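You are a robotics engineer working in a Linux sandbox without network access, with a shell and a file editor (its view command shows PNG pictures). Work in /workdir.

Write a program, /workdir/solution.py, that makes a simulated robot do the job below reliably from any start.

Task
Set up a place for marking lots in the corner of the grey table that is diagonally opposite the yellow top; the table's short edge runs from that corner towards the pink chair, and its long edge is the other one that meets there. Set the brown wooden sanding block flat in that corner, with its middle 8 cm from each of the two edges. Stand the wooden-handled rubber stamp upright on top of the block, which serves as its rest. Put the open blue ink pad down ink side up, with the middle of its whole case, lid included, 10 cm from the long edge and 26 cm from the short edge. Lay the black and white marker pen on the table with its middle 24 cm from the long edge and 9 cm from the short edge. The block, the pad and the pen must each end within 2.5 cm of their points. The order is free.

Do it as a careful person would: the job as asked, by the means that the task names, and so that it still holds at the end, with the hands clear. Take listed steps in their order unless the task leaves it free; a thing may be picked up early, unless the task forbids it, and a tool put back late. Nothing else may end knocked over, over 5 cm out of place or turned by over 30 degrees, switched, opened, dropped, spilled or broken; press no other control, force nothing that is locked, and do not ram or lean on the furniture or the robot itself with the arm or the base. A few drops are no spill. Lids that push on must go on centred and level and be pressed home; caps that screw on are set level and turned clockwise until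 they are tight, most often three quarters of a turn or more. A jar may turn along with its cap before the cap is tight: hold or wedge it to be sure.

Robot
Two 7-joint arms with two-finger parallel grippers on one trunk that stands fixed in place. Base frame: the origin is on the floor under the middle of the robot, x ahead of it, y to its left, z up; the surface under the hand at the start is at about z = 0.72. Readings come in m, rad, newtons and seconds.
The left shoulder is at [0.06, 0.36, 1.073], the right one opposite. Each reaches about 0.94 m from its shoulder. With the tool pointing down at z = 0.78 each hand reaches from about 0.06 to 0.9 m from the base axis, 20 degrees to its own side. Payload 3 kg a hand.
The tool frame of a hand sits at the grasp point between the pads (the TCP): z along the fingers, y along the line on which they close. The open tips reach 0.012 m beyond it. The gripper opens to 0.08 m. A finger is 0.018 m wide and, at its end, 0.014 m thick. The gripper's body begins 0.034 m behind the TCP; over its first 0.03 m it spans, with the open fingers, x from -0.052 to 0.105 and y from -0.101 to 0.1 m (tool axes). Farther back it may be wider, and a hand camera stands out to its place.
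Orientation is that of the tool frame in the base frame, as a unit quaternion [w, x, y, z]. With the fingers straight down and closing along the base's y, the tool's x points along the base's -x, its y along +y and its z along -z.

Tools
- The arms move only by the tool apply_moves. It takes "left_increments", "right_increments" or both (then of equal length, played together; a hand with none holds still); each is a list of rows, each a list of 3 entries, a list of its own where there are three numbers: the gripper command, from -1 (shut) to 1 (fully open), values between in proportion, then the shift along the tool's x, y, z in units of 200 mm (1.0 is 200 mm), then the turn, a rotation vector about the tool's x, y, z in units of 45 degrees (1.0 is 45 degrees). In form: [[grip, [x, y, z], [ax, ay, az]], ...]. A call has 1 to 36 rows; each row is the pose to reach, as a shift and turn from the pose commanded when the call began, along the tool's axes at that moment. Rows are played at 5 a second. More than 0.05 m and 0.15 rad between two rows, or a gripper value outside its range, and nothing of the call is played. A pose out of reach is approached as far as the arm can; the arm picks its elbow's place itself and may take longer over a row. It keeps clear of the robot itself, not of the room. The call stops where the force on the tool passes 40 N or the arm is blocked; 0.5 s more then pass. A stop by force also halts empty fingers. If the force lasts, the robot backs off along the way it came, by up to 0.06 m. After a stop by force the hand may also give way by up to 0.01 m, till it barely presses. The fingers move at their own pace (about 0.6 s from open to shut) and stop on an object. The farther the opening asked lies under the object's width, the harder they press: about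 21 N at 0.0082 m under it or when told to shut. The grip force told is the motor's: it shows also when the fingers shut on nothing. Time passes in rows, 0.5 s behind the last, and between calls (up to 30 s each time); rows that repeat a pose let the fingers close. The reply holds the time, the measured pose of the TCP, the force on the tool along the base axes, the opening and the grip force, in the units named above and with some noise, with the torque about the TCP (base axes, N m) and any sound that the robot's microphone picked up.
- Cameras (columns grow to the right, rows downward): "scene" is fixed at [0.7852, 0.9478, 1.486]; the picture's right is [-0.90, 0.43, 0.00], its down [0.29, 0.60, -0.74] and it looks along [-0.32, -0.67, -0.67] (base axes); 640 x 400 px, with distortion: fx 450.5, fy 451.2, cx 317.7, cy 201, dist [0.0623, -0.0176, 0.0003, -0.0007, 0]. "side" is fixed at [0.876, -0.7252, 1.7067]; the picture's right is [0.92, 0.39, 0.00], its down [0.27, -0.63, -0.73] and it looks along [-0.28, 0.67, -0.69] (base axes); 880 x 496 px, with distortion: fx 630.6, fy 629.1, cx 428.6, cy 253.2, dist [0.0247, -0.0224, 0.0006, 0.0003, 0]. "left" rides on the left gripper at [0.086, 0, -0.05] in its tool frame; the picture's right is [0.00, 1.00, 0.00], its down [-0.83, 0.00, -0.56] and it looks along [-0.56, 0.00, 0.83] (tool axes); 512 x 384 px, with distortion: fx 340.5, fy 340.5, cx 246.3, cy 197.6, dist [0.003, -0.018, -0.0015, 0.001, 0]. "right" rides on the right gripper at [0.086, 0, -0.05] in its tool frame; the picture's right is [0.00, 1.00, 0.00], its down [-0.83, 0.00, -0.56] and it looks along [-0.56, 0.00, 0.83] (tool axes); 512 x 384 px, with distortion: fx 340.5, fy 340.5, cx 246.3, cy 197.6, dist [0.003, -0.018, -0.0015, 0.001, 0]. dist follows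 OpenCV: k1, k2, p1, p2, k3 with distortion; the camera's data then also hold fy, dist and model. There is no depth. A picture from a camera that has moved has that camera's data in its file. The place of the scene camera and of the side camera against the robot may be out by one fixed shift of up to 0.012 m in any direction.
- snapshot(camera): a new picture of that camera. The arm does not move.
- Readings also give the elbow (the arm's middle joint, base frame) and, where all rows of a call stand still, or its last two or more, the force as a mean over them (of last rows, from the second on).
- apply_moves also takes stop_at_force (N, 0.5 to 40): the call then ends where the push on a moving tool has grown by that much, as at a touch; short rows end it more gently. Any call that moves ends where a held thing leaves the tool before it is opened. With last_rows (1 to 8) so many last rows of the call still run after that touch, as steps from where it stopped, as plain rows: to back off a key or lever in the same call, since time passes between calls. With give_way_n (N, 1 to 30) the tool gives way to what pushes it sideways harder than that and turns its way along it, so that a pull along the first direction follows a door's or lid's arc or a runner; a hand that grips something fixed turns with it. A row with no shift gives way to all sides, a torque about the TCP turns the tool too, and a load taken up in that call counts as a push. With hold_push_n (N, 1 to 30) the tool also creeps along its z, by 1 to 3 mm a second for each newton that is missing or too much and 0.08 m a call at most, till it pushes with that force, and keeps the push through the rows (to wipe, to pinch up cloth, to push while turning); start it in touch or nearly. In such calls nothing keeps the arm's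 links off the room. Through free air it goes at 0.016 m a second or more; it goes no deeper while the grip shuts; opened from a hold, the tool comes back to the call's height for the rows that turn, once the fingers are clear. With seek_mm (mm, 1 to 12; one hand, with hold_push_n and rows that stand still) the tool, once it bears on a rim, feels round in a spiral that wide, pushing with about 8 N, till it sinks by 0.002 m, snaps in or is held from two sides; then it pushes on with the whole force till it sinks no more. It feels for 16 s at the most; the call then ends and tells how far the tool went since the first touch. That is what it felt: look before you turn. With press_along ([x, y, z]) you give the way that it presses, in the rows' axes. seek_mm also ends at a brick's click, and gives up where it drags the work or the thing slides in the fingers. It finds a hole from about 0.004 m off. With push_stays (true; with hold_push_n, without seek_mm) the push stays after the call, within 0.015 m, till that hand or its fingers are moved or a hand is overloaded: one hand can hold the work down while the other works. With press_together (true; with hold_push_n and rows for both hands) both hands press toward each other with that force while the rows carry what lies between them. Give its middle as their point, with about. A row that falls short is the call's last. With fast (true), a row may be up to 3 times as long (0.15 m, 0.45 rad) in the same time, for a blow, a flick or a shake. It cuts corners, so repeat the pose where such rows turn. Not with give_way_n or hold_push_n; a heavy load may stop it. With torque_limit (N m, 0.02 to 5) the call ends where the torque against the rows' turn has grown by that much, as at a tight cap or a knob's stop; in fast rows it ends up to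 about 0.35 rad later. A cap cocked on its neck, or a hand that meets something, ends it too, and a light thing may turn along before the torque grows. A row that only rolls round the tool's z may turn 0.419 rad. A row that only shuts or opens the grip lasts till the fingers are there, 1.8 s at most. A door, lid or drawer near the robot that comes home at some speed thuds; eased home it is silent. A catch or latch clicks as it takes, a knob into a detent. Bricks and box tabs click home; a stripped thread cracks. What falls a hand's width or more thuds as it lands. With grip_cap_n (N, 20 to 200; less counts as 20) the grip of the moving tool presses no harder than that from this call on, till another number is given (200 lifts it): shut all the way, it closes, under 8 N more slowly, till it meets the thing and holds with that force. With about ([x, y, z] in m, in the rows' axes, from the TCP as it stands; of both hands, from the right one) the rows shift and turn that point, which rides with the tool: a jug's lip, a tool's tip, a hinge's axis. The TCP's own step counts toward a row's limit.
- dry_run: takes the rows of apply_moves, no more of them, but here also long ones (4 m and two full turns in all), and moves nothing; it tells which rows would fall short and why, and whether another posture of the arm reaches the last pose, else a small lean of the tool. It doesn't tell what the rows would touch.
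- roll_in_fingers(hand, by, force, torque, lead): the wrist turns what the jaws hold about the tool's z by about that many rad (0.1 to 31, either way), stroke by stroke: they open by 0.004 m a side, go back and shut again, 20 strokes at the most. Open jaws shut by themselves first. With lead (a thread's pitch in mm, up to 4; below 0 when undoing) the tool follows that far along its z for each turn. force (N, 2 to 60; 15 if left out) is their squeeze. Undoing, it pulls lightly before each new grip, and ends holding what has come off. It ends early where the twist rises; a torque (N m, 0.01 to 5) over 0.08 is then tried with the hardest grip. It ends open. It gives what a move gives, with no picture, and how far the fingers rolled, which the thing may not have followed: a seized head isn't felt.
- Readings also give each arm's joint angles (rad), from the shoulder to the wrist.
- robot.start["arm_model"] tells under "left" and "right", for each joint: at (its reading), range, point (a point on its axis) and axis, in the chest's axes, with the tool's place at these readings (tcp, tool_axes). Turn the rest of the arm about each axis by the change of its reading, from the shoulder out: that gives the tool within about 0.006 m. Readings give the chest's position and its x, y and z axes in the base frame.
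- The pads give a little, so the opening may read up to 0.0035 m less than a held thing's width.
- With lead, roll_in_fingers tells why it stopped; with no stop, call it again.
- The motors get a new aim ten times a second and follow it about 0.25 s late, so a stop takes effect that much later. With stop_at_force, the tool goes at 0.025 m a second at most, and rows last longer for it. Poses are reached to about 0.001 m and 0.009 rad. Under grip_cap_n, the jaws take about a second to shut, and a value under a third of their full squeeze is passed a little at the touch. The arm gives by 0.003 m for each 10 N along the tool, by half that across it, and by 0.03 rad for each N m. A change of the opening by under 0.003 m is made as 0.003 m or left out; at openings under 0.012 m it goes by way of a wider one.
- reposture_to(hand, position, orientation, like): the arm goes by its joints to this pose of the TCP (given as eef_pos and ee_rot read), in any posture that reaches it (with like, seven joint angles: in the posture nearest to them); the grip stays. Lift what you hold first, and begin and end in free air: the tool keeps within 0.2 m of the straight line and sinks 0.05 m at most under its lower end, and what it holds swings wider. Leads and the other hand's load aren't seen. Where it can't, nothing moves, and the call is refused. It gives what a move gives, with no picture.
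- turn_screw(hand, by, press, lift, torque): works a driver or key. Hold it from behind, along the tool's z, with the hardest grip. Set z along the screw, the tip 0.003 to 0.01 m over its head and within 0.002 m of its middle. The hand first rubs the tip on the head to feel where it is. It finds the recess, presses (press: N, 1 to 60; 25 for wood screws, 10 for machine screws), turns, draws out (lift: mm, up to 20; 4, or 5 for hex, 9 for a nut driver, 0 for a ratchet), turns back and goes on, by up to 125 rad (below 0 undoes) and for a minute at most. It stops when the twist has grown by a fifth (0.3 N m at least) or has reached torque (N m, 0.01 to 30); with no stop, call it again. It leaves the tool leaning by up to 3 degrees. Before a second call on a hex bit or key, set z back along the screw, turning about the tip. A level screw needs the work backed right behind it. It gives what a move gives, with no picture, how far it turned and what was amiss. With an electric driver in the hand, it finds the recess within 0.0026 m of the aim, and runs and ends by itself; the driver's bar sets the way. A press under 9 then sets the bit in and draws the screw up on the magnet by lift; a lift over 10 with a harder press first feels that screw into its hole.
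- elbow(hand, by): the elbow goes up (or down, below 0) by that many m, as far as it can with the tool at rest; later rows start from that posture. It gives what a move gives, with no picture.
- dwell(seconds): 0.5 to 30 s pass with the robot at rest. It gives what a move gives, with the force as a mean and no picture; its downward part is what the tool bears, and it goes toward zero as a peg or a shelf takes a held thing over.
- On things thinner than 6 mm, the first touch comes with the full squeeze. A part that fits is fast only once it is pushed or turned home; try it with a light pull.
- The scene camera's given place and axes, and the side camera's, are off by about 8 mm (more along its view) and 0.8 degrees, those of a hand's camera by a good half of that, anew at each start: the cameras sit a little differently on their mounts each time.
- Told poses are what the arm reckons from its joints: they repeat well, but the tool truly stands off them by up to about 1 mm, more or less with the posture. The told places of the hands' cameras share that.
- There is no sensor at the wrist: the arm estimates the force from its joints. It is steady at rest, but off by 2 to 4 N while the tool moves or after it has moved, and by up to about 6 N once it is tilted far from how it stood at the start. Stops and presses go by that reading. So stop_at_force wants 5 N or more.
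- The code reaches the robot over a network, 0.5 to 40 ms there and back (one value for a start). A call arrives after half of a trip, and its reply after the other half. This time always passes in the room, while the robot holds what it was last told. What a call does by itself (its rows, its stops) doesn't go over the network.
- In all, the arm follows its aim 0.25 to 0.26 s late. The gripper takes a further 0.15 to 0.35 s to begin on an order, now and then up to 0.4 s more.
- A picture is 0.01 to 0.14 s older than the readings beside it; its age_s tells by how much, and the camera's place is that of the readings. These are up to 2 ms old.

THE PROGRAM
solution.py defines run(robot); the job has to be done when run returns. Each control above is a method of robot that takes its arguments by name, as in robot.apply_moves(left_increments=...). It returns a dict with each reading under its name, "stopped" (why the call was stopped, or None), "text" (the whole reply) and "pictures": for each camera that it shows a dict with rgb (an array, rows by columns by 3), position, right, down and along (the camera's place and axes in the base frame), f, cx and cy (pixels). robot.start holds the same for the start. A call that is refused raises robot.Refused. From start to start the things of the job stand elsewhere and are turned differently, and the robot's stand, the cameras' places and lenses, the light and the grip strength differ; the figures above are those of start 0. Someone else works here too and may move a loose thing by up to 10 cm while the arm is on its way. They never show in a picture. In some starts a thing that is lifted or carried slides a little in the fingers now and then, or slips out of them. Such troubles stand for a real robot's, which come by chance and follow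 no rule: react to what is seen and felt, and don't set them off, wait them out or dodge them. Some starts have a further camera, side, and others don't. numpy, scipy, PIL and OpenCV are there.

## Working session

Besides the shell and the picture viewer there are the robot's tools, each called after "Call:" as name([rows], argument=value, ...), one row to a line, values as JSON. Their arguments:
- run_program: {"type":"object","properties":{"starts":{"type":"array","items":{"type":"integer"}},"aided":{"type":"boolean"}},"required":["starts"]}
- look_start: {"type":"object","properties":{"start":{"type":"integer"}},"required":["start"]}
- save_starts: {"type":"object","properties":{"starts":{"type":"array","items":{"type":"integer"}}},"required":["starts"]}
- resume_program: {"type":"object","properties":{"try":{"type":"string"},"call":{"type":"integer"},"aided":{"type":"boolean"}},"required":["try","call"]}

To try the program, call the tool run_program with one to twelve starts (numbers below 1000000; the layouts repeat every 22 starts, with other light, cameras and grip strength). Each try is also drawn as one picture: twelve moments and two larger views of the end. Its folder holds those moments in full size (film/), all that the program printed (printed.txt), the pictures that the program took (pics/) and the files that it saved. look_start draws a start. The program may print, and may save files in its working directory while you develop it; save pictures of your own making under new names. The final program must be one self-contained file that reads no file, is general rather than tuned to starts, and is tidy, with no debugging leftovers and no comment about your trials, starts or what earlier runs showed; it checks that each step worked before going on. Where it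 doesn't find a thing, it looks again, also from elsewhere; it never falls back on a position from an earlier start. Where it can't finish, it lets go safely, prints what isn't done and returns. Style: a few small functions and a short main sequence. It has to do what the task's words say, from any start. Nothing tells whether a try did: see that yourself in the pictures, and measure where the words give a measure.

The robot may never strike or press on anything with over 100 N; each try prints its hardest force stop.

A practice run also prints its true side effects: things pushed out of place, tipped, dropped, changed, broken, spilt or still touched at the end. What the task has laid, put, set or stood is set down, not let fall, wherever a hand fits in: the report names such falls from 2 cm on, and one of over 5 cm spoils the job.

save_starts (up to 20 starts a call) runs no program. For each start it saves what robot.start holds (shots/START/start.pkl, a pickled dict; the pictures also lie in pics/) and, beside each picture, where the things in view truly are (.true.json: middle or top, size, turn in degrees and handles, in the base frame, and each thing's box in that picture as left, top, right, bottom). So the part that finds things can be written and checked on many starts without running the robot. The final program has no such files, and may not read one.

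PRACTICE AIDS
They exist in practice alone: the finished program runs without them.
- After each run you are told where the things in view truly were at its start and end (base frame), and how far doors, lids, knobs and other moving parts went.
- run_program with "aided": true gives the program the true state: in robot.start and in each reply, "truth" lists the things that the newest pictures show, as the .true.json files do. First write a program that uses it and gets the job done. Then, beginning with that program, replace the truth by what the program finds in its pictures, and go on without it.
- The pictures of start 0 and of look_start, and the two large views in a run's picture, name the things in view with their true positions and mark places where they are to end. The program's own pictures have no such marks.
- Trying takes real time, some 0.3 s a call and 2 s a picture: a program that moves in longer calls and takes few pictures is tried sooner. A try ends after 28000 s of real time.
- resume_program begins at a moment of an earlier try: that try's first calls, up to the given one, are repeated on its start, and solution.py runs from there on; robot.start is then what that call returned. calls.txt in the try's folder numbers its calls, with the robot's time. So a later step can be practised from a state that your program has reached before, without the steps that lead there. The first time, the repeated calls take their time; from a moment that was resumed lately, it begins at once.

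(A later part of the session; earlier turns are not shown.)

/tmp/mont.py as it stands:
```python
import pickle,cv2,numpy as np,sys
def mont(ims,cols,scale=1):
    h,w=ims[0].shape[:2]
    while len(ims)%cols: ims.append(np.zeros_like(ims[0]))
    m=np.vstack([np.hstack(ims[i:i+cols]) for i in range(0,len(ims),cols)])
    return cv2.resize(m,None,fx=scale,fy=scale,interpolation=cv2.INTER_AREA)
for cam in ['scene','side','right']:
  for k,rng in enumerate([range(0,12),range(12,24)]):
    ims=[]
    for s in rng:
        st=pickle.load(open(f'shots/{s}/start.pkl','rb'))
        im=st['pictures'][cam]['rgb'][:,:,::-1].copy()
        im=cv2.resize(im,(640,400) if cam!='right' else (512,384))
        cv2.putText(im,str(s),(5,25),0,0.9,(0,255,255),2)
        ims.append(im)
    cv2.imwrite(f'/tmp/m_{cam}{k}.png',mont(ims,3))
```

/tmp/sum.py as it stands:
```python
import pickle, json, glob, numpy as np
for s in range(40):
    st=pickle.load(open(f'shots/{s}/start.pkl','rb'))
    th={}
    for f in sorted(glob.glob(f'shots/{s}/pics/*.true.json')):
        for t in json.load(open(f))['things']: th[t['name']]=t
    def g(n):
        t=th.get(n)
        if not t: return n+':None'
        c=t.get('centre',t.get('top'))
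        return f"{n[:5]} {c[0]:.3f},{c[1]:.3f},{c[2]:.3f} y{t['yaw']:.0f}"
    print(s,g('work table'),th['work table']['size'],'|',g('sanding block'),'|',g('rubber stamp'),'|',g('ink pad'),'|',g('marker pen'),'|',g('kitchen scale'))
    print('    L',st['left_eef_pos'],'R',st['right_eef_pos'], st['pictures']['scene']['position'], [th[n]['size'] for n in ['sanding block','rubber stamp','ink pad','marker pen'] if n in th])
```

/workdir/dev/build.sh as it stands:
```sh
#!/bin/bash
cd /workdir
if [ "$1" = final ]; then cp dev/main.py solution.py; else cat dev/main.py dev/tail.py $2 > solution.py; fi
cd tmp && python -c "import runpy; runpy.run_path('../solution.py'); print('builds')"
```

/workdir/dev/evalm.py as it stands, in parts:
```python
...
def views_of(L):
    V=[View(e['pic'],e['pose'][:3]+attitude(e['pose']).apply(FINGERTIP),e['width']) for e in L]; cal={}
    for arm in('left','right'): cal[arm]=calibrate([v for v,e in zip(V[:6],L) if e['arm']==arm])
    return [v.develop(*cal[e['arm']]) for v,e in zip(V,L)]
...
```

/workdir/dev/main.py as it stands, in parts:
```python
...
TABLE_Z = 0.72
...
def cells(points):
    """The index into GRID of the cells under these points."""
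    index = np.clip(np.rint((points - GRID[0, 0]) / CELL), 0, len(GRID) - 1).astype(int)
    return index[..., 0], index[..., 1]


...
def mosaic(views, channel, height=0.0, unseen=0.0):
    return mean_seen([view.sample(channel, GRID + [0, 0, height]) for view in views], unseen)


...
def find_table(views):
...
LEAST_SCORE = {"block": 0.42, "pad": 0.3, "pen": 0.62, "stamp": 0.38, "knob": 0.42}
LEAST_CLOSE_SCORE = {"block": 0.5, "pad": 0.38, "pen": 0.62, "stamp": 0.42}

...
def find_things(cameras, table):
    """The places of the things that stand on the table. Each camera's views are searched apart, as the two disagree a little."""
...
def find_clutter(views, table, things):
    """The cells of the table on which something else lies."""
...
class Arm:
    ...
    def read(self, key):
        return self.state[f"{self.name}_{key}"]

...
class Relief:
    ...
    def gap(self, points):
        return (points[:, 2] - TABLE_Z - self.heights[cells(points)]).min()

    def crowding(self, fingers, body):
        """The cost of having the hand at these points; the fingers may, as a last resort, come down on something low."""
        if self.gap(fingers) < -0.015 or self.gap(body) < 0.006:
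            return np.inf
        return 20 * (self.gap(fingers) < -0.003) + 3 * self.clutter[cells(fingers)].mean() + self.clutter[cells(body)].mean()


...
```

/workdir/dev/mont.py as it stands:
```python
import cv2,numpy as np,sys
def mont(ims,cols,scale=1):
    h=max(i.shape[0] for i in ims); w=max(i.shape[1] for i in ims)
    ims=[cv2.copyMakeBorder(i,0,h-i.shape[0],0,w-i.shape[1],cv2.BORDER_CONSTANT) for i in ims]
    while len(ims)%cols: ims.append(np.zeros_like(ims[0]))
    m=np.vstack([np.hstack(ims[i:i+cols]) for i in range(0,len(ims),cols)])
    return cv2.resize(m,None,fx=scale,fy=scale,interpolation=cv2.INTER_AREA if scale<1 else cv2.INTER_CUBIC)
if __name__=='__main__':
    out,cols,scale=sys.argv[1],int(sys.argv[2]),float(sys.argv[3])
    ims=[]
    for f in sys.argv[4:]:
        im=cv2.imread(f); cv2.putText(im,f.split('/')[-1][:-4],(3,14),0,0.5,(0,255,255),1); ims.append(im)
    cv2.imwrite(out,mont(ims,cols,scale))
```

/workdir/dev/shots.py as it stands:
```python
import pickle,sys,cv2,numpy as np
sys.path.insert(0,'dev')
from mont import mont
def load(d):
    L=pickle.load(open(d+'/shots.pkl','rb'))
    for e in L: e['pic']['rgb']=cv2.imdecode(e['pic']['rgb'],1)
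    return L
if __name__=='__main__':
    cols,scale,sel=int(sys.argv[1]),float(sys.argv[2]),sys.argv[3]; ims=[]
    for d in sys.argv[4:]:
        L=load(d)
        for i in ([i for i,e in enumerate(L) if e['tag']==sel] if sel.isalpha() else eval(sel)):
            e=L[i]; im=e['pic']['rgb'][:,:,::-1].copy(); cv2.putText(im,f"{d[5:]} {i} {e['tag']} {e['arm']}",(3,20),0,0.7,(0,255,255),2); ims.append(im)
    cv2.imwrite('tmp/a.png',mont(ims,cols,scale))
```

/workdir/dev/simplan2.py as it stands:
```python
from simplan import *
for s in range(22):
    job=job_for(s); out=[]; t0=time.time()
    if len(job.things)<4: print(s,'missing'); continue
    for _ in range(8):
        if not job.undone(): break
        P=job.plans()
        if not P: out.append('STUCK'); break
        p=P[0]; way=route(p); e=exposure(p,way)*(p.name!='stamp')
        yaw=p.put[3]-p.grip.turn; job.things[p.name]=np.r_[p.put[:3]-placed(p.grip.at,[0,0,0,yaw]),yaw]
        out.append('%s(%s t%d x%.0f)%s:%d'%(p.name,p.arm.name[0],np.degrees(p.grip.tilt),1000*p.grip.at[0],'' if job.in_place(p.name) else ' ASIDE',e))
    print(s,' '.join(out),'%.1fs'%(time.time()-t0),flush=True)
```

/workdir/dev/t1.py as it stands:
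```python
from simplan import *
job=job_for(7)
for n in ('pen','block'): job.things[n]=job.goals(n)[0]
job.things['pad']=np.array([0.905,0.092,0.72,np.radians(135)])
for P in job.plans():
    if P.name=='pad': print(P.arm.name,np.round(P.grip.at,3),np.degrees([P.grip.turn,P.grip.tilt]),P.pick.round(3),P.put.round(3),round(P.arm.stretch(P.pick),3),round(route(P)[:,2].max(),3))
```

Call:
run_program(starts=[1,2,9,14], aided=true)

```text
start 1: the program ran to its end; ended at 485 s after 283 calls; force stops 0; side effects: none; picture: runs/021_start1/film.png
truly, at the start (base frame, m): sanding block middle [0.83, 0.315, 0.735], turned 170.0 degrees; work table top [0.967, 0.15, 0.72], turned 135.0 degrees; ink pad middle [0.651, 0.123, 0.728], turned 135.0 degrees; marker pen middle [0.527, -0.243, 0.729], turned 135.0 degrees; rubber stamp middle [0.732, -0.134, 0.759], turned 125.0 degrees; lot card middle [0.672, -0.297, 0.72], turned -135.0 degrees; cord lock middle [0.753, -0.357, 0.73], turned -119.0 degrees; red cord lock plunger middle [0.772, -0.333, 0.73], slid to -0.0 (shut 0.0, open 0.003); kitchen scale tare button middle [0.735, 0.015, 0.739], slid to -0.0 (shut 0.0, open 0.002); cord lock middle [0.778, -0.33, 0.73], turned -157.0 degrees; cord lock middle [0.751, -0.394, 0.73], turned -65.0 degrees; cord lock middle [0.776, -0.371, 0.73], turned -83.0 degrees; white cord lock plunger middle [0.794, -0.352, 0.73], slid to -0.0 (shut 0.0, open 0.003); red cord lock plunger middle [0.808, -0.325, 0.73], slid to -0.0 (shut 0.0, open 0.003); cord lock middle [0.801, -0.351, 0.73], turned -176.0 degrees; cord lock middle [0.815, -0.326, 0.73], turned 176.0 degrees
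truly, at the end (base frame, m): sanding block middle [0.39, -0.021, 0.735], turned -135.0 degrees; work table top [0.967, 0.15, 0.72], turned 135.0 degrees; ink pad middle [0.533, 0.092, 0.728], turned 136.0 degrees; marker pen middle [0.513, -0.125, 0.729], turned 135.0 degrees; rubber stamp middle [0.39, -0.025, 0.789], turned 48.0 degrees; cord lock middle [0.773, -0.423, 0.73], turned -36.0 degrees; green cord lock plunger middle [0.754, -0.4, 0.73], slid to -0.0 (shut 0.0, open 0.003); cord lock middle [0.751, -0.394, 0.73], turned -65.0 degrees; cord lock middle [0.809, -0.432, 0.73], turned -2.0 degrees; cord lock middle [0.788, -0.401, 0.73], turned -25.0 degrees; white cord lock plunger middle [0.75, -0.363, 0.73], slid to -0.0 (shut 0.0, open 0.003); green cord lock plunger middle [0.777, -0.379, 0.73], slid to -0.0 (shut 0.0, open 0.003); cord lock middle [0.753, -0.357, 0.73], turned -119.0 degrees; cord lock middle [0.776, -0.371, 0.73], turned -83.0 degrees; green cord lock plunger middle [0.8, -0.385, 0.73], slid to -0.0 (shut 0.0, open 0.003); sample dish middle [0.803, -0.378, 0.739], turned 135.0 degrees
truly, parts that move: red cord lock plunger slides from 0 (shut) to 3 (open) mm: -0 at the start, -0 to -0 on the way, -0 at the end; kitchen scale tare button slides from 0 (shut) to 2 (open) mm: -0 at the start, -0 to -0 on the way, -0 at the end; white cord lock plunger slides from 0 (shut) to 3 (open) mm: -0 at the start, -0 to -0 on the way, -0 at the end; green cord lock plunger slides from 0 (shut) to 3 (open) mm: -0 at the start, -0 to -0 on the way, -0 at the end
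Done: all four things are in their places.

start 2: the program ran to its end; ended at 384 s after 222 calls; force stops 0; side effects: none; picture: runs/021_start2/film.png
truly, at the start (base frame, m): sanding block middle [0.853, 0.378, 0.735], turned 170.0 degrees; work table top [0.932, 0.115, 0.72], turned 135.0 degrees; ink pad middle [0.651, 0.175, 0.728], turned 135.0 degrees; marker pen middle [0.718, -0.182, 0.729], turned 135.0 degrees; rubber stamp middle [0.58, -0.034, 0.759], turned -48.0 degrees; lot card middle [0.636, -0.332, 0.72], turned -135.0 degrees; kitchen scale tare button middle [0.699, -0.021, 0.739], slid to -0.0 (shut 0.0, open 0.002); red cord lock plunger middle [0.736, -0.368, 0.73], slid to -0.0 (shut 0.0, open 0.003); cord lock middle [0.743, -0.365, 0.73], turned -157.0 degrees; cord lock middle [0.718, -0.392, 0.73], turned -119.0 degrees; white cord lock plunger middle [0.714, -0.399, 0.73], slid to -0.0 (shut 0.0, open 0.003); red cord lock plunger middle [0.773, -0.361, 0.73], slid to -0.0 (shut 0.0, open 0.003); cord lock middle [0.78, -0.361, 0.73], turned 176.0 degrees; white cord lock plunger middle [0.758, -0.387, 0.73], slid to -0.0 (shut 0.0, open 0.003); cord lock middle [0.741, -0.407, 0.73], turned -83.0 degrees; cord lock middle [0.766, -0.387, 0.73], turned -176.0 degrees
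truly, at the end (base frame, m): sanding block middle [0.354, -0.058, 0.735], turned 135.0 degrees; work table top [0.932, 0.115, 0.72], turned 135.0 degrees; ink pad middle [0.496, 0.058, 0.728], turned 135.0 degrees; marker pen middle [0.474, -0.161, 0.729], turned 135.0 degrees; rubber stamp middle [0.353, -0.06, 0.789], turned -51.0 degrees; cord lock middle [0.737, -0.459, 0.73], turned -36.0 degrees; green cord lock plunger middle [0.719, -0.436, 0.73], slid to -0.0 (shut 0.0, open 0.003); cord lock middle [0.715, -0.429, 0.73], turned -65.0 degrees; cord lock middle [0.773, -0.467, 0.73], turned -2.0 degrees; cord lock middle [0.753, -0.436, 0.73], turned -25.0 degrees; white cord lock plunger middle [0.714, -0.399, 0.73], slid to -0.0 (shut 0.0, open 0.003); white cord lock plunger middle [0.759, -0.44, 0.73], slid to -0.0 (shut 0.0, open 0.003); white cord lock plunger middle [0.781, -0.468, 0.73], slid to -0.0 (shut 0.0, open 0.003); green cord lock plunger middle [0.742, -0.414, 0.73], slid to -0.0 (shut 0.0, open 0.003); cord lock middle [0.718, -0.392, 0.73], turned -119.0 degrees; cord lock middle [0.741, -0.407, 0.73], turned -83.0 degrees
truly, parts that move: kitchen scale tare button slides from 0 (shut) to 2 (open) mm: -0 at the start, -0 to -0 on the way, -0 at the end; red cord lock plunger slides from 0 (shut) to 3 (open) mm: -0 at the start, -0 to -0 on the way, -0 at the end; white cord lock plunger slides from 0 (shut) to 3 (open) mm: -0 at the start, -0 to -0 on the way, -0 at the end; green cord lock plunger slides from 0 (shut) to 3 (open) mm: -0 at the start, -0 to -0 on the way, -0 at the end
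Done: all four things are in their places.

start 9: the program ran to its end; ended at 422 s after 245 calls; force stops 0; side effects: white lock was pushed out of place; red lock was pushed out of place; red lock was pushed out of place; red lock was pushed out of place; white lock was pushed out of place; green lock was pushed out of place; picture: runs/021_start9/film.png
truly, at the start (base frame, m): sanding block middle [0.829, 0.273, 0.735], turned 170.0 degrees; work table top [1.002, 0.115, 0.72], turned 135.0 degrees; ink pad middle [0.683, 0.11, 0.728], turned 135.0 degrees; marker pen middle [0.728, -0.204, 0.729], turned 135.0 degrees; rubber stamp middle [0.759, -0.132, 0.759], turned -101.0 degrees; lot card middle [0.707, -0.332, 0.72], turned -135.0 degrees; white cord lock plunger middle [0.785, -0.399, 0.73], slid to -0.0 (shut 0.0, open 0.003); cord lock middle [0.788, -0.392, 0.73], turned -119.0 degrees; red cord lock plunger middle [0.807, -0.368, 0.73], slid to -0.0 (shut 0.0, open 0.003); cord lock middle [0.814, -0.365, 0.73], turned -157.0 degrees; cord lock middle [0.786, -0.429, 0.73], turned -65.0 degrees; cord lock middle [0.812, -0.407, 0.73], turned -83.0 degrees; green cord lock plunger middle [0.813, -0.414, 0.73], slid to -0.0 (shut 0.0, open 0.003); white cord lock plunger middle [0.829, -0.387, 0.73], slid to -0.0 (shut 0.0, open 0.003); red cord lock plunger middle [0.843, -0.361, 0.73], slid to -0.0 (shut 0.0, open 0.003); cord lock middle [0.836, -0.387, 0.73], turned -176.0 degrees
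truly, at the end (base frame, m): sanding block middle [0.423, -0.057, 0.735], turned -135.0 degrees; work table top [1.002, 0.115, 0.72], turned 135.0 degrees; ink pad middle [0.566, 0.056, 0.728], turned 135.0 degrees; marker pen middle [0.545, -0.164, 0.729], turned 136.0 degrees; rubber stamp middle [0.425, -0.06, 0.789], turned -135.0 degrees; cord lock middle [0.811, -0.466, 0.732], turned -28.0 degrees; cord lock middle [0.778, -0.401, 0.73], turned -39.0 degrees; cord lock middle [0.826, -0.443, 0.732], turned -16.0 degrees; white cord lock plunger middle [0.784, -0.385, 0.73], slid to -0.0 (shut 0.0, open 0.003); green cord lock plunger middle [0.814, -0.418, 0.73], slid to -0.0 (shut 0.0, open 0.003); cord lock middle [0.813, -0.41, 0.73], turned -82.0 degrees; lot card middle [0.707, -0.332, 0.72], turned -135.0 degrees; cord lock middle [0.789, -0.38, 0.73], turned -128.0 degrees; sample dish middle [0.839, -0.418, 0.739], turned 135.0 degrees; cord lock middle [0.859, -0.456, 0.732], turned -40.0 degrees
truly, parts that move: white cord lock plunger slides from 0 (shut) to 3 (open) mm: -0 at the start, -0 to -0 on the way, -0 at the end; red cord lock plunger slides from 0 (shut) to 3 (open) mm: -0 at the start, -0 to -0 on the way, -0 at the end; green cord lock plunger slides from 0 (shut) to 3 (open) mm: -0 at the start, -0 to -0 on the way, -0 at the end; kitchen scale tare button slides from 0 (shut) to 2 (open) mm: -0 at the start, -0 to -0 on the way, -0 at the end
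Done: all four things are in their places.

start 14: the program ran to its end; ended at 430 s after 250 calls; force stops 0; side effects: none; picture: runs/021_start14/film.png
truly, at the start (base frame, m): sanding block middle [0.905, 0.366, 0.735], turned 170.0 degrees; work table top [0.967, 0.08, 0.72], turned 135.0 degrees; ink pad middle [0.622, 0.09, 0.728], turned 135.0 degrees; marker pen middle [0.68, -0.186, 0.729], turned 135.0 degrees; rubber stamp middle [0.609, -0.059, 0.759], turned -127.0 degrees; lot card middle [0.672, -0.368, 0.72], turned -135.0 degrees; kitchen scale tare button middle [0.735, -0.056, 0.739], slid to -0.0 (shut 0.0, open 0.002); red cord lock plunger middle [0.772, -0.404, 0.73], slid to -0.0 (shut 0.0, open 0.003); cord lock middle [0.753, -0.428, 0.73], turned -119.0 degrees; white cord lock plunger middle [0.75, -0.434, 0.73], slid to -0.0 (shut 0.0, open 0.003); cord lock middle [0.778, -0.401, 0.73], turned -157.0 degrees; red cord lock plunger middle [0.808, -0.396, 0.73], slid to -0.0 (shut 0.0, open 0.003); cord lock middle [0.751, -0.464, 0.73], turned -65.0 degrees; cord lock middle [0.776, -0.442, 0.73], turned -83.0 degrees; white cord lock plunger middle [0.794, -0.423, 0.73], slid to -0.0 (shut 0.0, open 0.003); cord lock middle [0.815, -0.396, 0.73], turned 176.0 degrees
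truly, at the end (base frame, m): sanding block middle [0.394, -0.089, 0.735], turned 132.0 degrees; work table top [0.967, 0.08, 0.72], turned 135.0 degrees; ink pad middle [0.534, 0.023, 0.728], turned 135.0 degrees; marker pen middle [0.514, -0.194, 0.729], turned 135.0 degrees; rubber stamp middle [0.398, -0.088, 0.789], turned -57.0 degrees; green cord lock plunger middle [0.754, -0.471, 0.73], slid to -0.0 (shut 0.0, open 0.003); cord lock middle [0.751, -0.464, 0.73], turned -65.0 degrees; cord lock middle [0.773, -0.494, 0.73], turned -36.0 degrees; white cord lock plunger middle [0.75, -0.434, 0.73], slid to -0.0 (shut 0.0, open 0.003); cord lock middle [0.753, -0.428, 0.73], turned -119.0 degrees; cord lock middle [0.788, -0.472, 0.73], turned -25.0 degrees; green cord lock plunger middle [0.777, -0.449, 0.73], slid to -0.0 (shut 0.0, open 0.003); cord lock middle [0.809, -0.503, 0.73], turned -2.0 degrees; cord lock middle [0.776, -0.442, 0.73], turned -83.0 degrees; lot card middle [0.672, -0.368, 0.72], turned -135.0 degrees; green cord lock plunger middle [0.8, -0.456, 0.73], slid to -0.0 (shut 0.0, open 0.003)
truly, parts that move: kitchen scale tare button slides from 0 (shut) to 2 (open) mm: -0 at the start, -0 to -0 on the way, -0 at the end; red cord lock plunger slides from 0 (shut) to 3 (open) mm: -0 at the start, -0 to -0 on the way, -0 at the end; white cord lock plunger slides from 0 (shut) to 3 (open) mm: -0 at the start, -0 to -0 on the way, -0 at the end; green cord lock plunger slides from 0 (shut) to 3 (open) mm: -0 at the start, -0 to -0 on the way, -0 at the end
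Done: all four things are in their places.
```

```bash
cd /workdir && python dev/sum.py 021; head -24 runs/021_start9/log.txt; python dev/shots.py 3 0.8 "[6,7,8]" runs/021_start9 runs/019_start31; cp tmp/a.png tmp/b.png; sed -n 20,40p runs/021_start9/calls.txt
```

```text
021_start1 T3 pen(r) block(l) !!test drop block 17 29 0.07 [0.534 0.149 0.777 0.207 0.   ] block(l) pad(l) !!slip pad(l) !!slip pad(l) stamp(r) !!test drop stamp 9 20 0.0 [ 0.525 -0.22   0.782  1.046  0.   ] stamp(r) | [] {pen: 1, block: 5, pad: 2, stamp: 3}
021_start2 T1 pen(r) block(l t-12) !!test drop block 18 35 0.2 [ 0.659  0.067  0.786 -0.502 -0.209] block(r) early36 pad(l) stamp(r) !!test drop stamp 9 13 0.0 [ 0.403 -0.017  0.812  0.406  0.   ] stamp(l) | [] {pen: 4, block: 6, pad: 2, stamp: 1}
021_start9 T1 pen(r t-20) block(l) !!test drop block 13 28 0.11 [0.595 0.16  0.777 0.135 0.   ] block(l) pad(l) !!moved pad(l) stamp(r) !!test drop stamp 16 19 0.02 [ 0.449 -0.115  0.812 -0.194  0.   ] stamp(r) | [] {pen: 6, block: 2, pad: 2, stamp: 3}
021_start14 T4 pen(r) block(l t-20) !!test drop block 23 36 0.61 [ 0.6    0.03   0.781 -0.571 -0.349] block(l) !!moved stamp(r) !!test drop stamp 5 9 0.0 [ 0.653 -0.147  0.782 -0.226  0.   ] block(r t30) early32 pad(l) stamp(r) | [] {pen: 5, block: 2, pad: 3, stamp: 4}
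S block 32 score [0.77 0.86 0.95] min@ 021_start2 max@ 021_start2 err [4.9 6.5] 021_start14
S block margin 8 score [0.4  0.47 0.53] min@ 021_start1 max@ 021_start14 err [0. 0.] 021_start1
S knob 4 score [0.55 0.56 0.63] min@ 021_start14 max@ 021_start1 err [3.4 5.9] 021_start9
S pad 32 score [0.5  0.7  0.75] min@ 021_start14 max@ 021_start14 err [2.7 4.6] 021_start2
S pad margin 3 score [0.16 0.16 0.26] min@ 021_start14 max@ 021_start9 err [0. 0.] 021_start9
S pen 32 score [0.88 0.94 0.99] min@ 021_start9 max@ 021_start1 err [5.2 7.9] 021_start9
S pen margin 24 score [0.35 0.48 0.55] min@ 021_start2 max@ 021_start1 err [0. 0.] 021_start1
S stamp 29 score [0.18 0.62 0.7 ] min@ 021_start2 max@ 021_start2 err [ 3.8 20.4] 021_start2
S stamp WRONG 3 score [0.19 0.2  0.21] min@ 021_start9 max@ 021_start1 err [63.4 67. ] 021_start14
S stamp margin 15 score [0.02 0.42 0.46] min@ 021_start2 max@ 021_start9 err [0. 0.] 021_start1
T block 27 score [0.44 0.76 1.  ] min@ 021_start14 max@ 021_start9 err [ 1.8 11.9] 021_start14
T pad 19 score [0.7  0.82 0.94] min@ 021_start9 max@ 021_start1 err [1.  2.5] 021_start2
T pad absent 1 score [0.04 0.04 0.04] min@ 021_start9 max@ 021_start9 err [96.1 96.1] 021_start9
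T pen 12 score [0.7  0.92 0.96] min@ 021_start9 max@ 021_start2 err [2.6 6. ] 021_start14
T stamp 24 score [0.5  0.68 0.81] min@ 021_start9 max@ 021_start14 err [2.  3.6] 021_start9
survey 4.7 #0
  S pen 0.43 [0.778 0.012 0.72  1.059] err 221.3 n=3
  S pen 0.88 [ 0.721 -0.208  0.72   2.355] err 7.9 n=3
  S block 0.81 [0.829 0.272 0.72  6.097] err 1.0 n=3
  S block 0.31 [ 0.798 -0.138  0.72   2.958] err 412.2 n=3
  S pad 0.69 [0.684 0.11  0.72  2.353] err 1.5 n=3
  S pad 0.53 [0.678 0.104 0.72  2.365] err 7.3 n=3
  S stamp 0.18 [ 0.733 -0.074  0.72   2.675] err 63.3 n=3
  S stamp 0.63 [ 0.755 -0.132  0.72   1.414] err 3.8 n=3
  table [ 0.31  -0.057] [1.4, 1.4, 1.4] [[222.863, 300.002, 0.107], [234.981, 287.106, 0.097]]
  undone ['pen', 'block', 'pad', 'stamp'] {}
take pen right [-0.04   0.     0.016] tilt -20.0 [ 0.75 -0.24  0.97  2.36 -0.35] 35.2
  T pen 0.70 shift 6.4 [ 0.727 -0.205  0.72   2.327] err 1.7 #6
  T pen 0.84 shift 0.0 [ 0.727 -0.205  0.72   2.319] err 1.7 #7
  T pen 0.74 shift 2.1 [ 0.725 -0.204  0.72   2.319] err 2.6 #8
  shut 0.0158 OK 51.1
  carry to [ 0.571 -0.192  0.736  2.356 -0.349] n 11 lift 0.029
  shut 0.0158 OK 57.4
  lower left 0.0061 [-2.  1.  1.]
survey 66.8 #9
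  S pen 0.43 [0.792 0.025 0.72  3.673] err 311.6 n=3
  S pen 0.91 [ 0.538 -0.167  0.72   2.375] err 7.3 n=3
  S block 0.81 [0.829 0.272 0.72  6.109] err 1.0 n=3
  S block 0.30 [ 0.798 -0.136  0.72   2.982] err 410.7 n=3
20 33.8 s dry_run
21 35.2 s apply_moves
22 35.2 s snapshot
23 43.2 s apply_moves
24 43.2 s snapshot
25 47.0 s apply_moves
26 47.0 s snapshot
27 49.6 s apply_moves
28 51.1 s apply_moves
29 52.5 s apply_moves
30 56.4 s apply_moves
31 57.4 s apply_moves
32 59.5 s apply_moves
33 60.9 s apply_moves
34 63.6 s apply_moves
35 66.8 s reposture_to
36 67.7 s apply_moves
37 70.0 s reposture_to
38 70.0 s snapshot
39 71.9 s reposture_to
40 72.0 s snapshot
```

View /workdir/tmp/b.png

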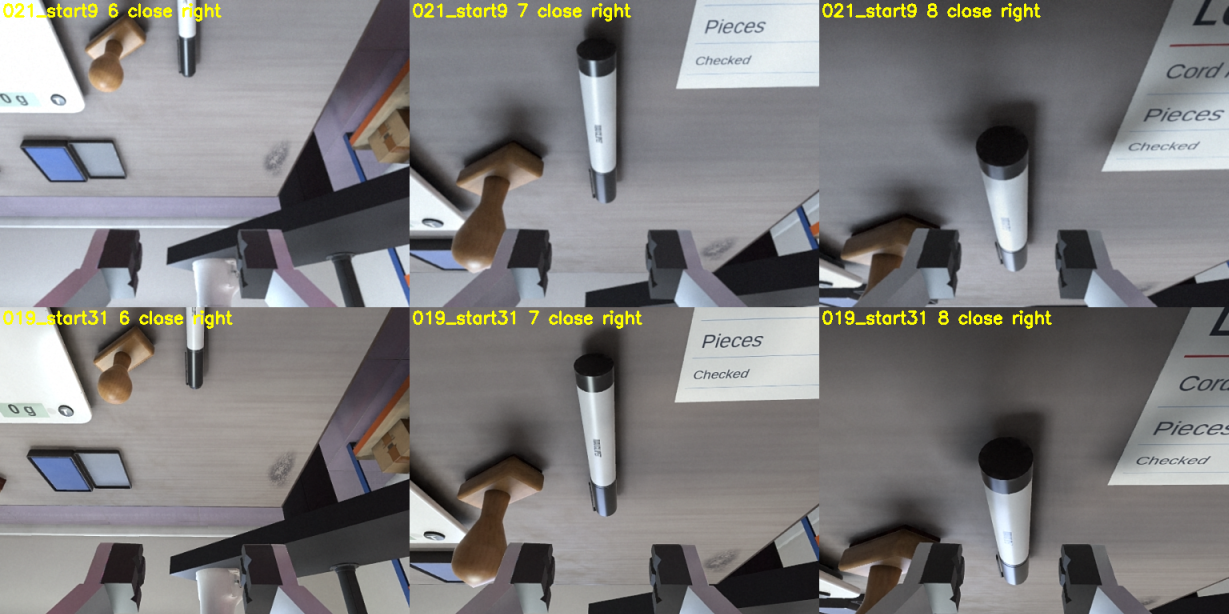

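View /workdir/runs/021_start9/film.png

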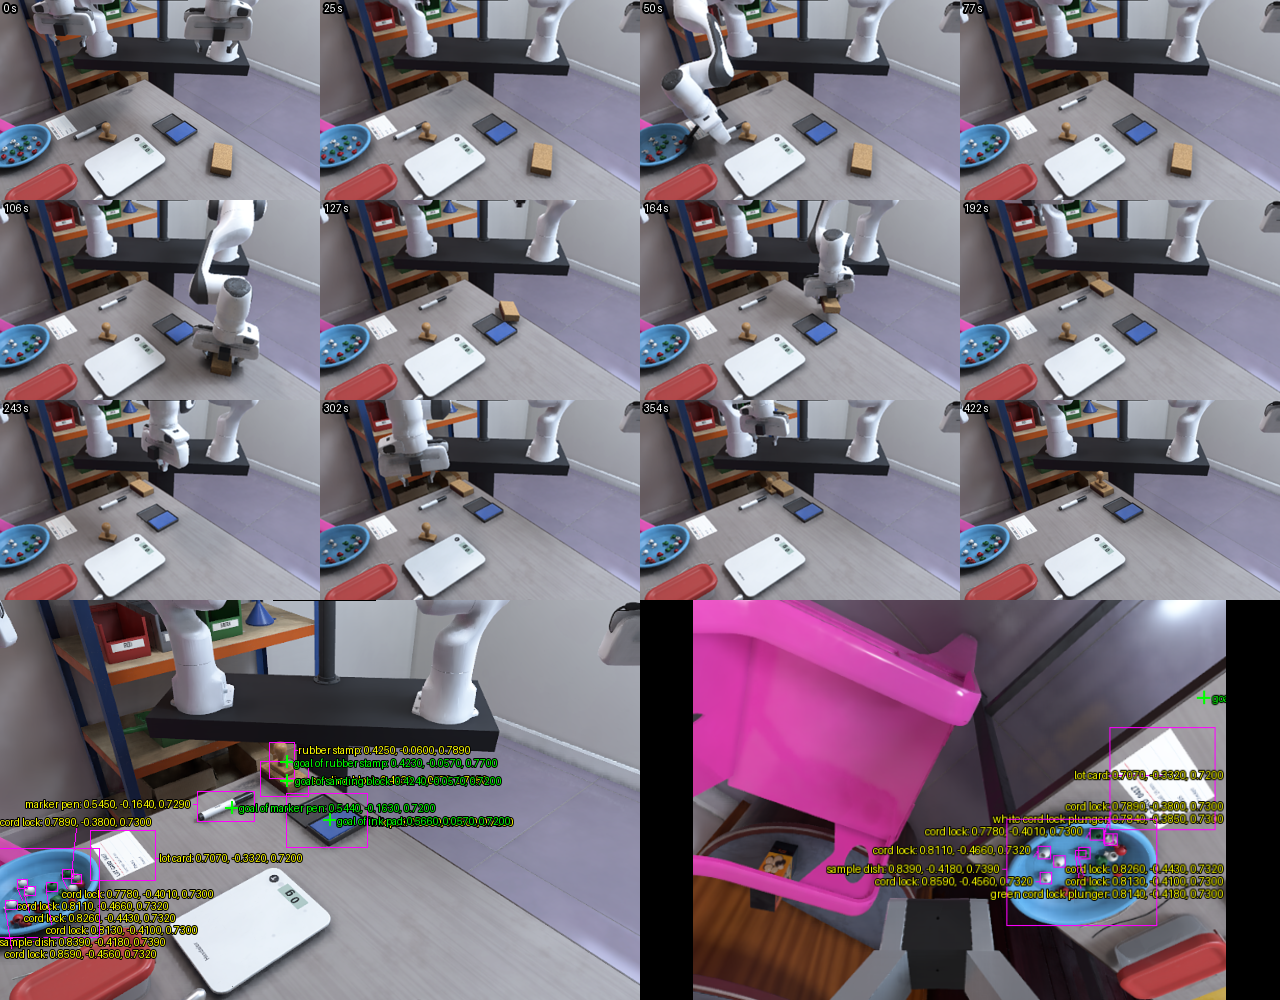

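```bash
cd /workdir && python - <<'EOF'
s=open('dev/main.py').read()
old='''        return 20 * (self.gap(fingers) < -0.003) + 3 * self.clutter[cells(fingers)].mean() + self.clutter[cells(body)].mean()
'''
new='''        under_fingers, under_body = self.clutter[cells(fingers)], self.clutter[cells(body)]
        grazing = under_body * (body[:, 2] < TABLE_Z + 0.042)
        return 20 * (self.gap(fingers) < -0.003) + 3 * under_fingers.mean() + under_body.mean() + 200 * np.sqrt(grazing.mean())
'''
assert old in s
s=s.replace(old,new).replace('LEAST_CLOSE_SCORE = {"block": 0.5,','LEAST_CLOSE_SCORE = {"block": 0.4,')
open('dev/main.py','w').write(s)
EOF
dev/build.sh; python dev/simplan2.py; python dev/t1.py; cat > dev/t2.py <<'EOF'
from simplan import *
import shots
ims=[]
for d,i in (('runs/019_start31',0),('runs/019_start29',27),('runs/019_start27',0)):
    L=shots.load(d)[i:i+6]; V=views_of(L); tb=find_table(V); th=find_things([V[:3],V[3:]],tb); cl=find_clutter(V,tb,th)
    im=np.clip(mosaic(V,'light')*50+150,0,255).astype(np.uint8); im=cv2.cvtColor(im,cv2.COLOR_GRAY2BGR)
    im=cv2.resize(im,None,fx=2,fy=2); cv2.drawContours(im,[c*2 for c in cv2.findContours(cl,cv2.RETR_EXTERNAL,cv2.CHAIN_APPROX_NONE)[0]],-1,(0,0,255),1)
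    ims.append(im[160:680,80:720][::-1,::-1])
cv2.imwrite('tmp/a.png',np.hstack(ims))
EOF
python dev/t2.py
```

```text
builds
0 pen(r t0 x5):0 block(l t0 x0):0 pad(l t0 x0):0 stamp(r t0 x0):0 2.4s
1 pen(r t0 x5):0 block(l t0 x0):8 pad(l t0 x0):0 stamp(r t0 x-0):0 2.6s
2 pen(r t0 x5):0 block(l t-12 x0):7 pad(l t0 x0):0 stamp(r t0 x0):0 2.7s
3 pen(r t0 x-25):0 block(l t0 x0):0 pad(l t0 x0):0 stamp(r t0 x0):0 2.7s
4 pen(r t0 x5):0 block(l t0 x0):0 pad(l t0 x0):0 stamp(r t0 x0):0 2.8s
5 pen(r t0 x5):0 block(l t29 x30):0 pad(l t0 x0):0 stamp(r t0 x0):0 2.4s
6 pen(r t0 x5):0 block(l t0 x0):0 pad(l t0 x0):0 stamp(r t0 x-0):0 2.7s
7 pen(r t0 x5):0 block(l t0 x0):0 pad(l t-20 x45):1 stamp(r t0 x-0):0 2.1s
8 pen(r t0 x5):0 block(l t-12 x30):0 pad(l t0 x0):0 stamp(r t0 x0):0 1.9s
9 block(l t0 x0):8 pad(l t0 x0):0 stamp(r t0 x0):0 pen(r t0 x5):0 1.8s
10 pen(r t0 x5):0 block(l t-20 x30):0 pad(l t0 x0):0 stamp(r t0 x0):0 2.0s
11 pen(r t0 x5):0 block(l t-20 x0):6 pad(l t0 x0):0 stamp(r t0 x0):0 2.2s
12 block(l t-20 x15):0 pad(l t0 x0):0 stamp(r t0 x0):0 pen(r t0 x5):0 2.4s
13 block(l t-20 x0):9 pad(l t0 x0):0 stamp(l t0 x0):0 pen(r t0 x5):0 2.4s
14 pen(r t0 x5):0 block(l t-20 x15):10 pad(l t0 x0):0 stamp(r t0 x0):0 2.5s
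15 pen(r t0 x5):0 block(l t0 x0):0 pad(l t0 x0):0 stamp(l t0 x0):0 2.1s
16 pen(r t0 x5):0 block(l t-20 x30):0 pad(l t0 x0):0 stamp(r t0 x-0):0 2.2s
17 block(l t-12 x0):2 pad(l t0 x0):0 stamp(r t0 x0):0 pen(r t0 x5):0 1.9s
18 pen(r t0 x5):0 block(l t-12 x0):0 pad(l t0 x0):0 stamp(r t0 x0):0 2.2s
19 pen(r t0 x5):0 block(l t0 x0):0 pad(l t0 x0):0 stamp(r t29 x4):0 2.6s
20 pen(l t0 x5):0 block(l t-20 x30):0 pad(l t-12 x0):0 stamp(r t0 x0):0 1.8s
21 pen(r t0 x5):0 block(l t-12 x0):8 pad(l t0 x0):0 stamp(r t0 x0):0 2.2s
left [0.033 0.045 0.012] [180. -20.] [ 0.85   0.084  0.732 -0.785 -0.349] [ 0.809  0.14   0.732 -0.785 -0.349] 0.711 0.774
left [0.033 0.045 0.013] [30. 30.] [ 0.85   0.084  0.733 -3.403  0.524] [ 0.809  0.14   0.733 -3.403  0.524] 0.688 0.775
left [0.033 0.045 0.012] [210. -20.] [ 0.85   0.084  0.732 -0.262 -0.349] [ 0.809  0.14   0.732 -0.262 -0.349] 0.706 0.774
left [0.033 0.045 0.013] [60. 30.] [ 0.85   0.084  0.733 -2.88   0.524] [ 0.809  0.14   0.733 -2.88   0.524] 0.7 0.775
```

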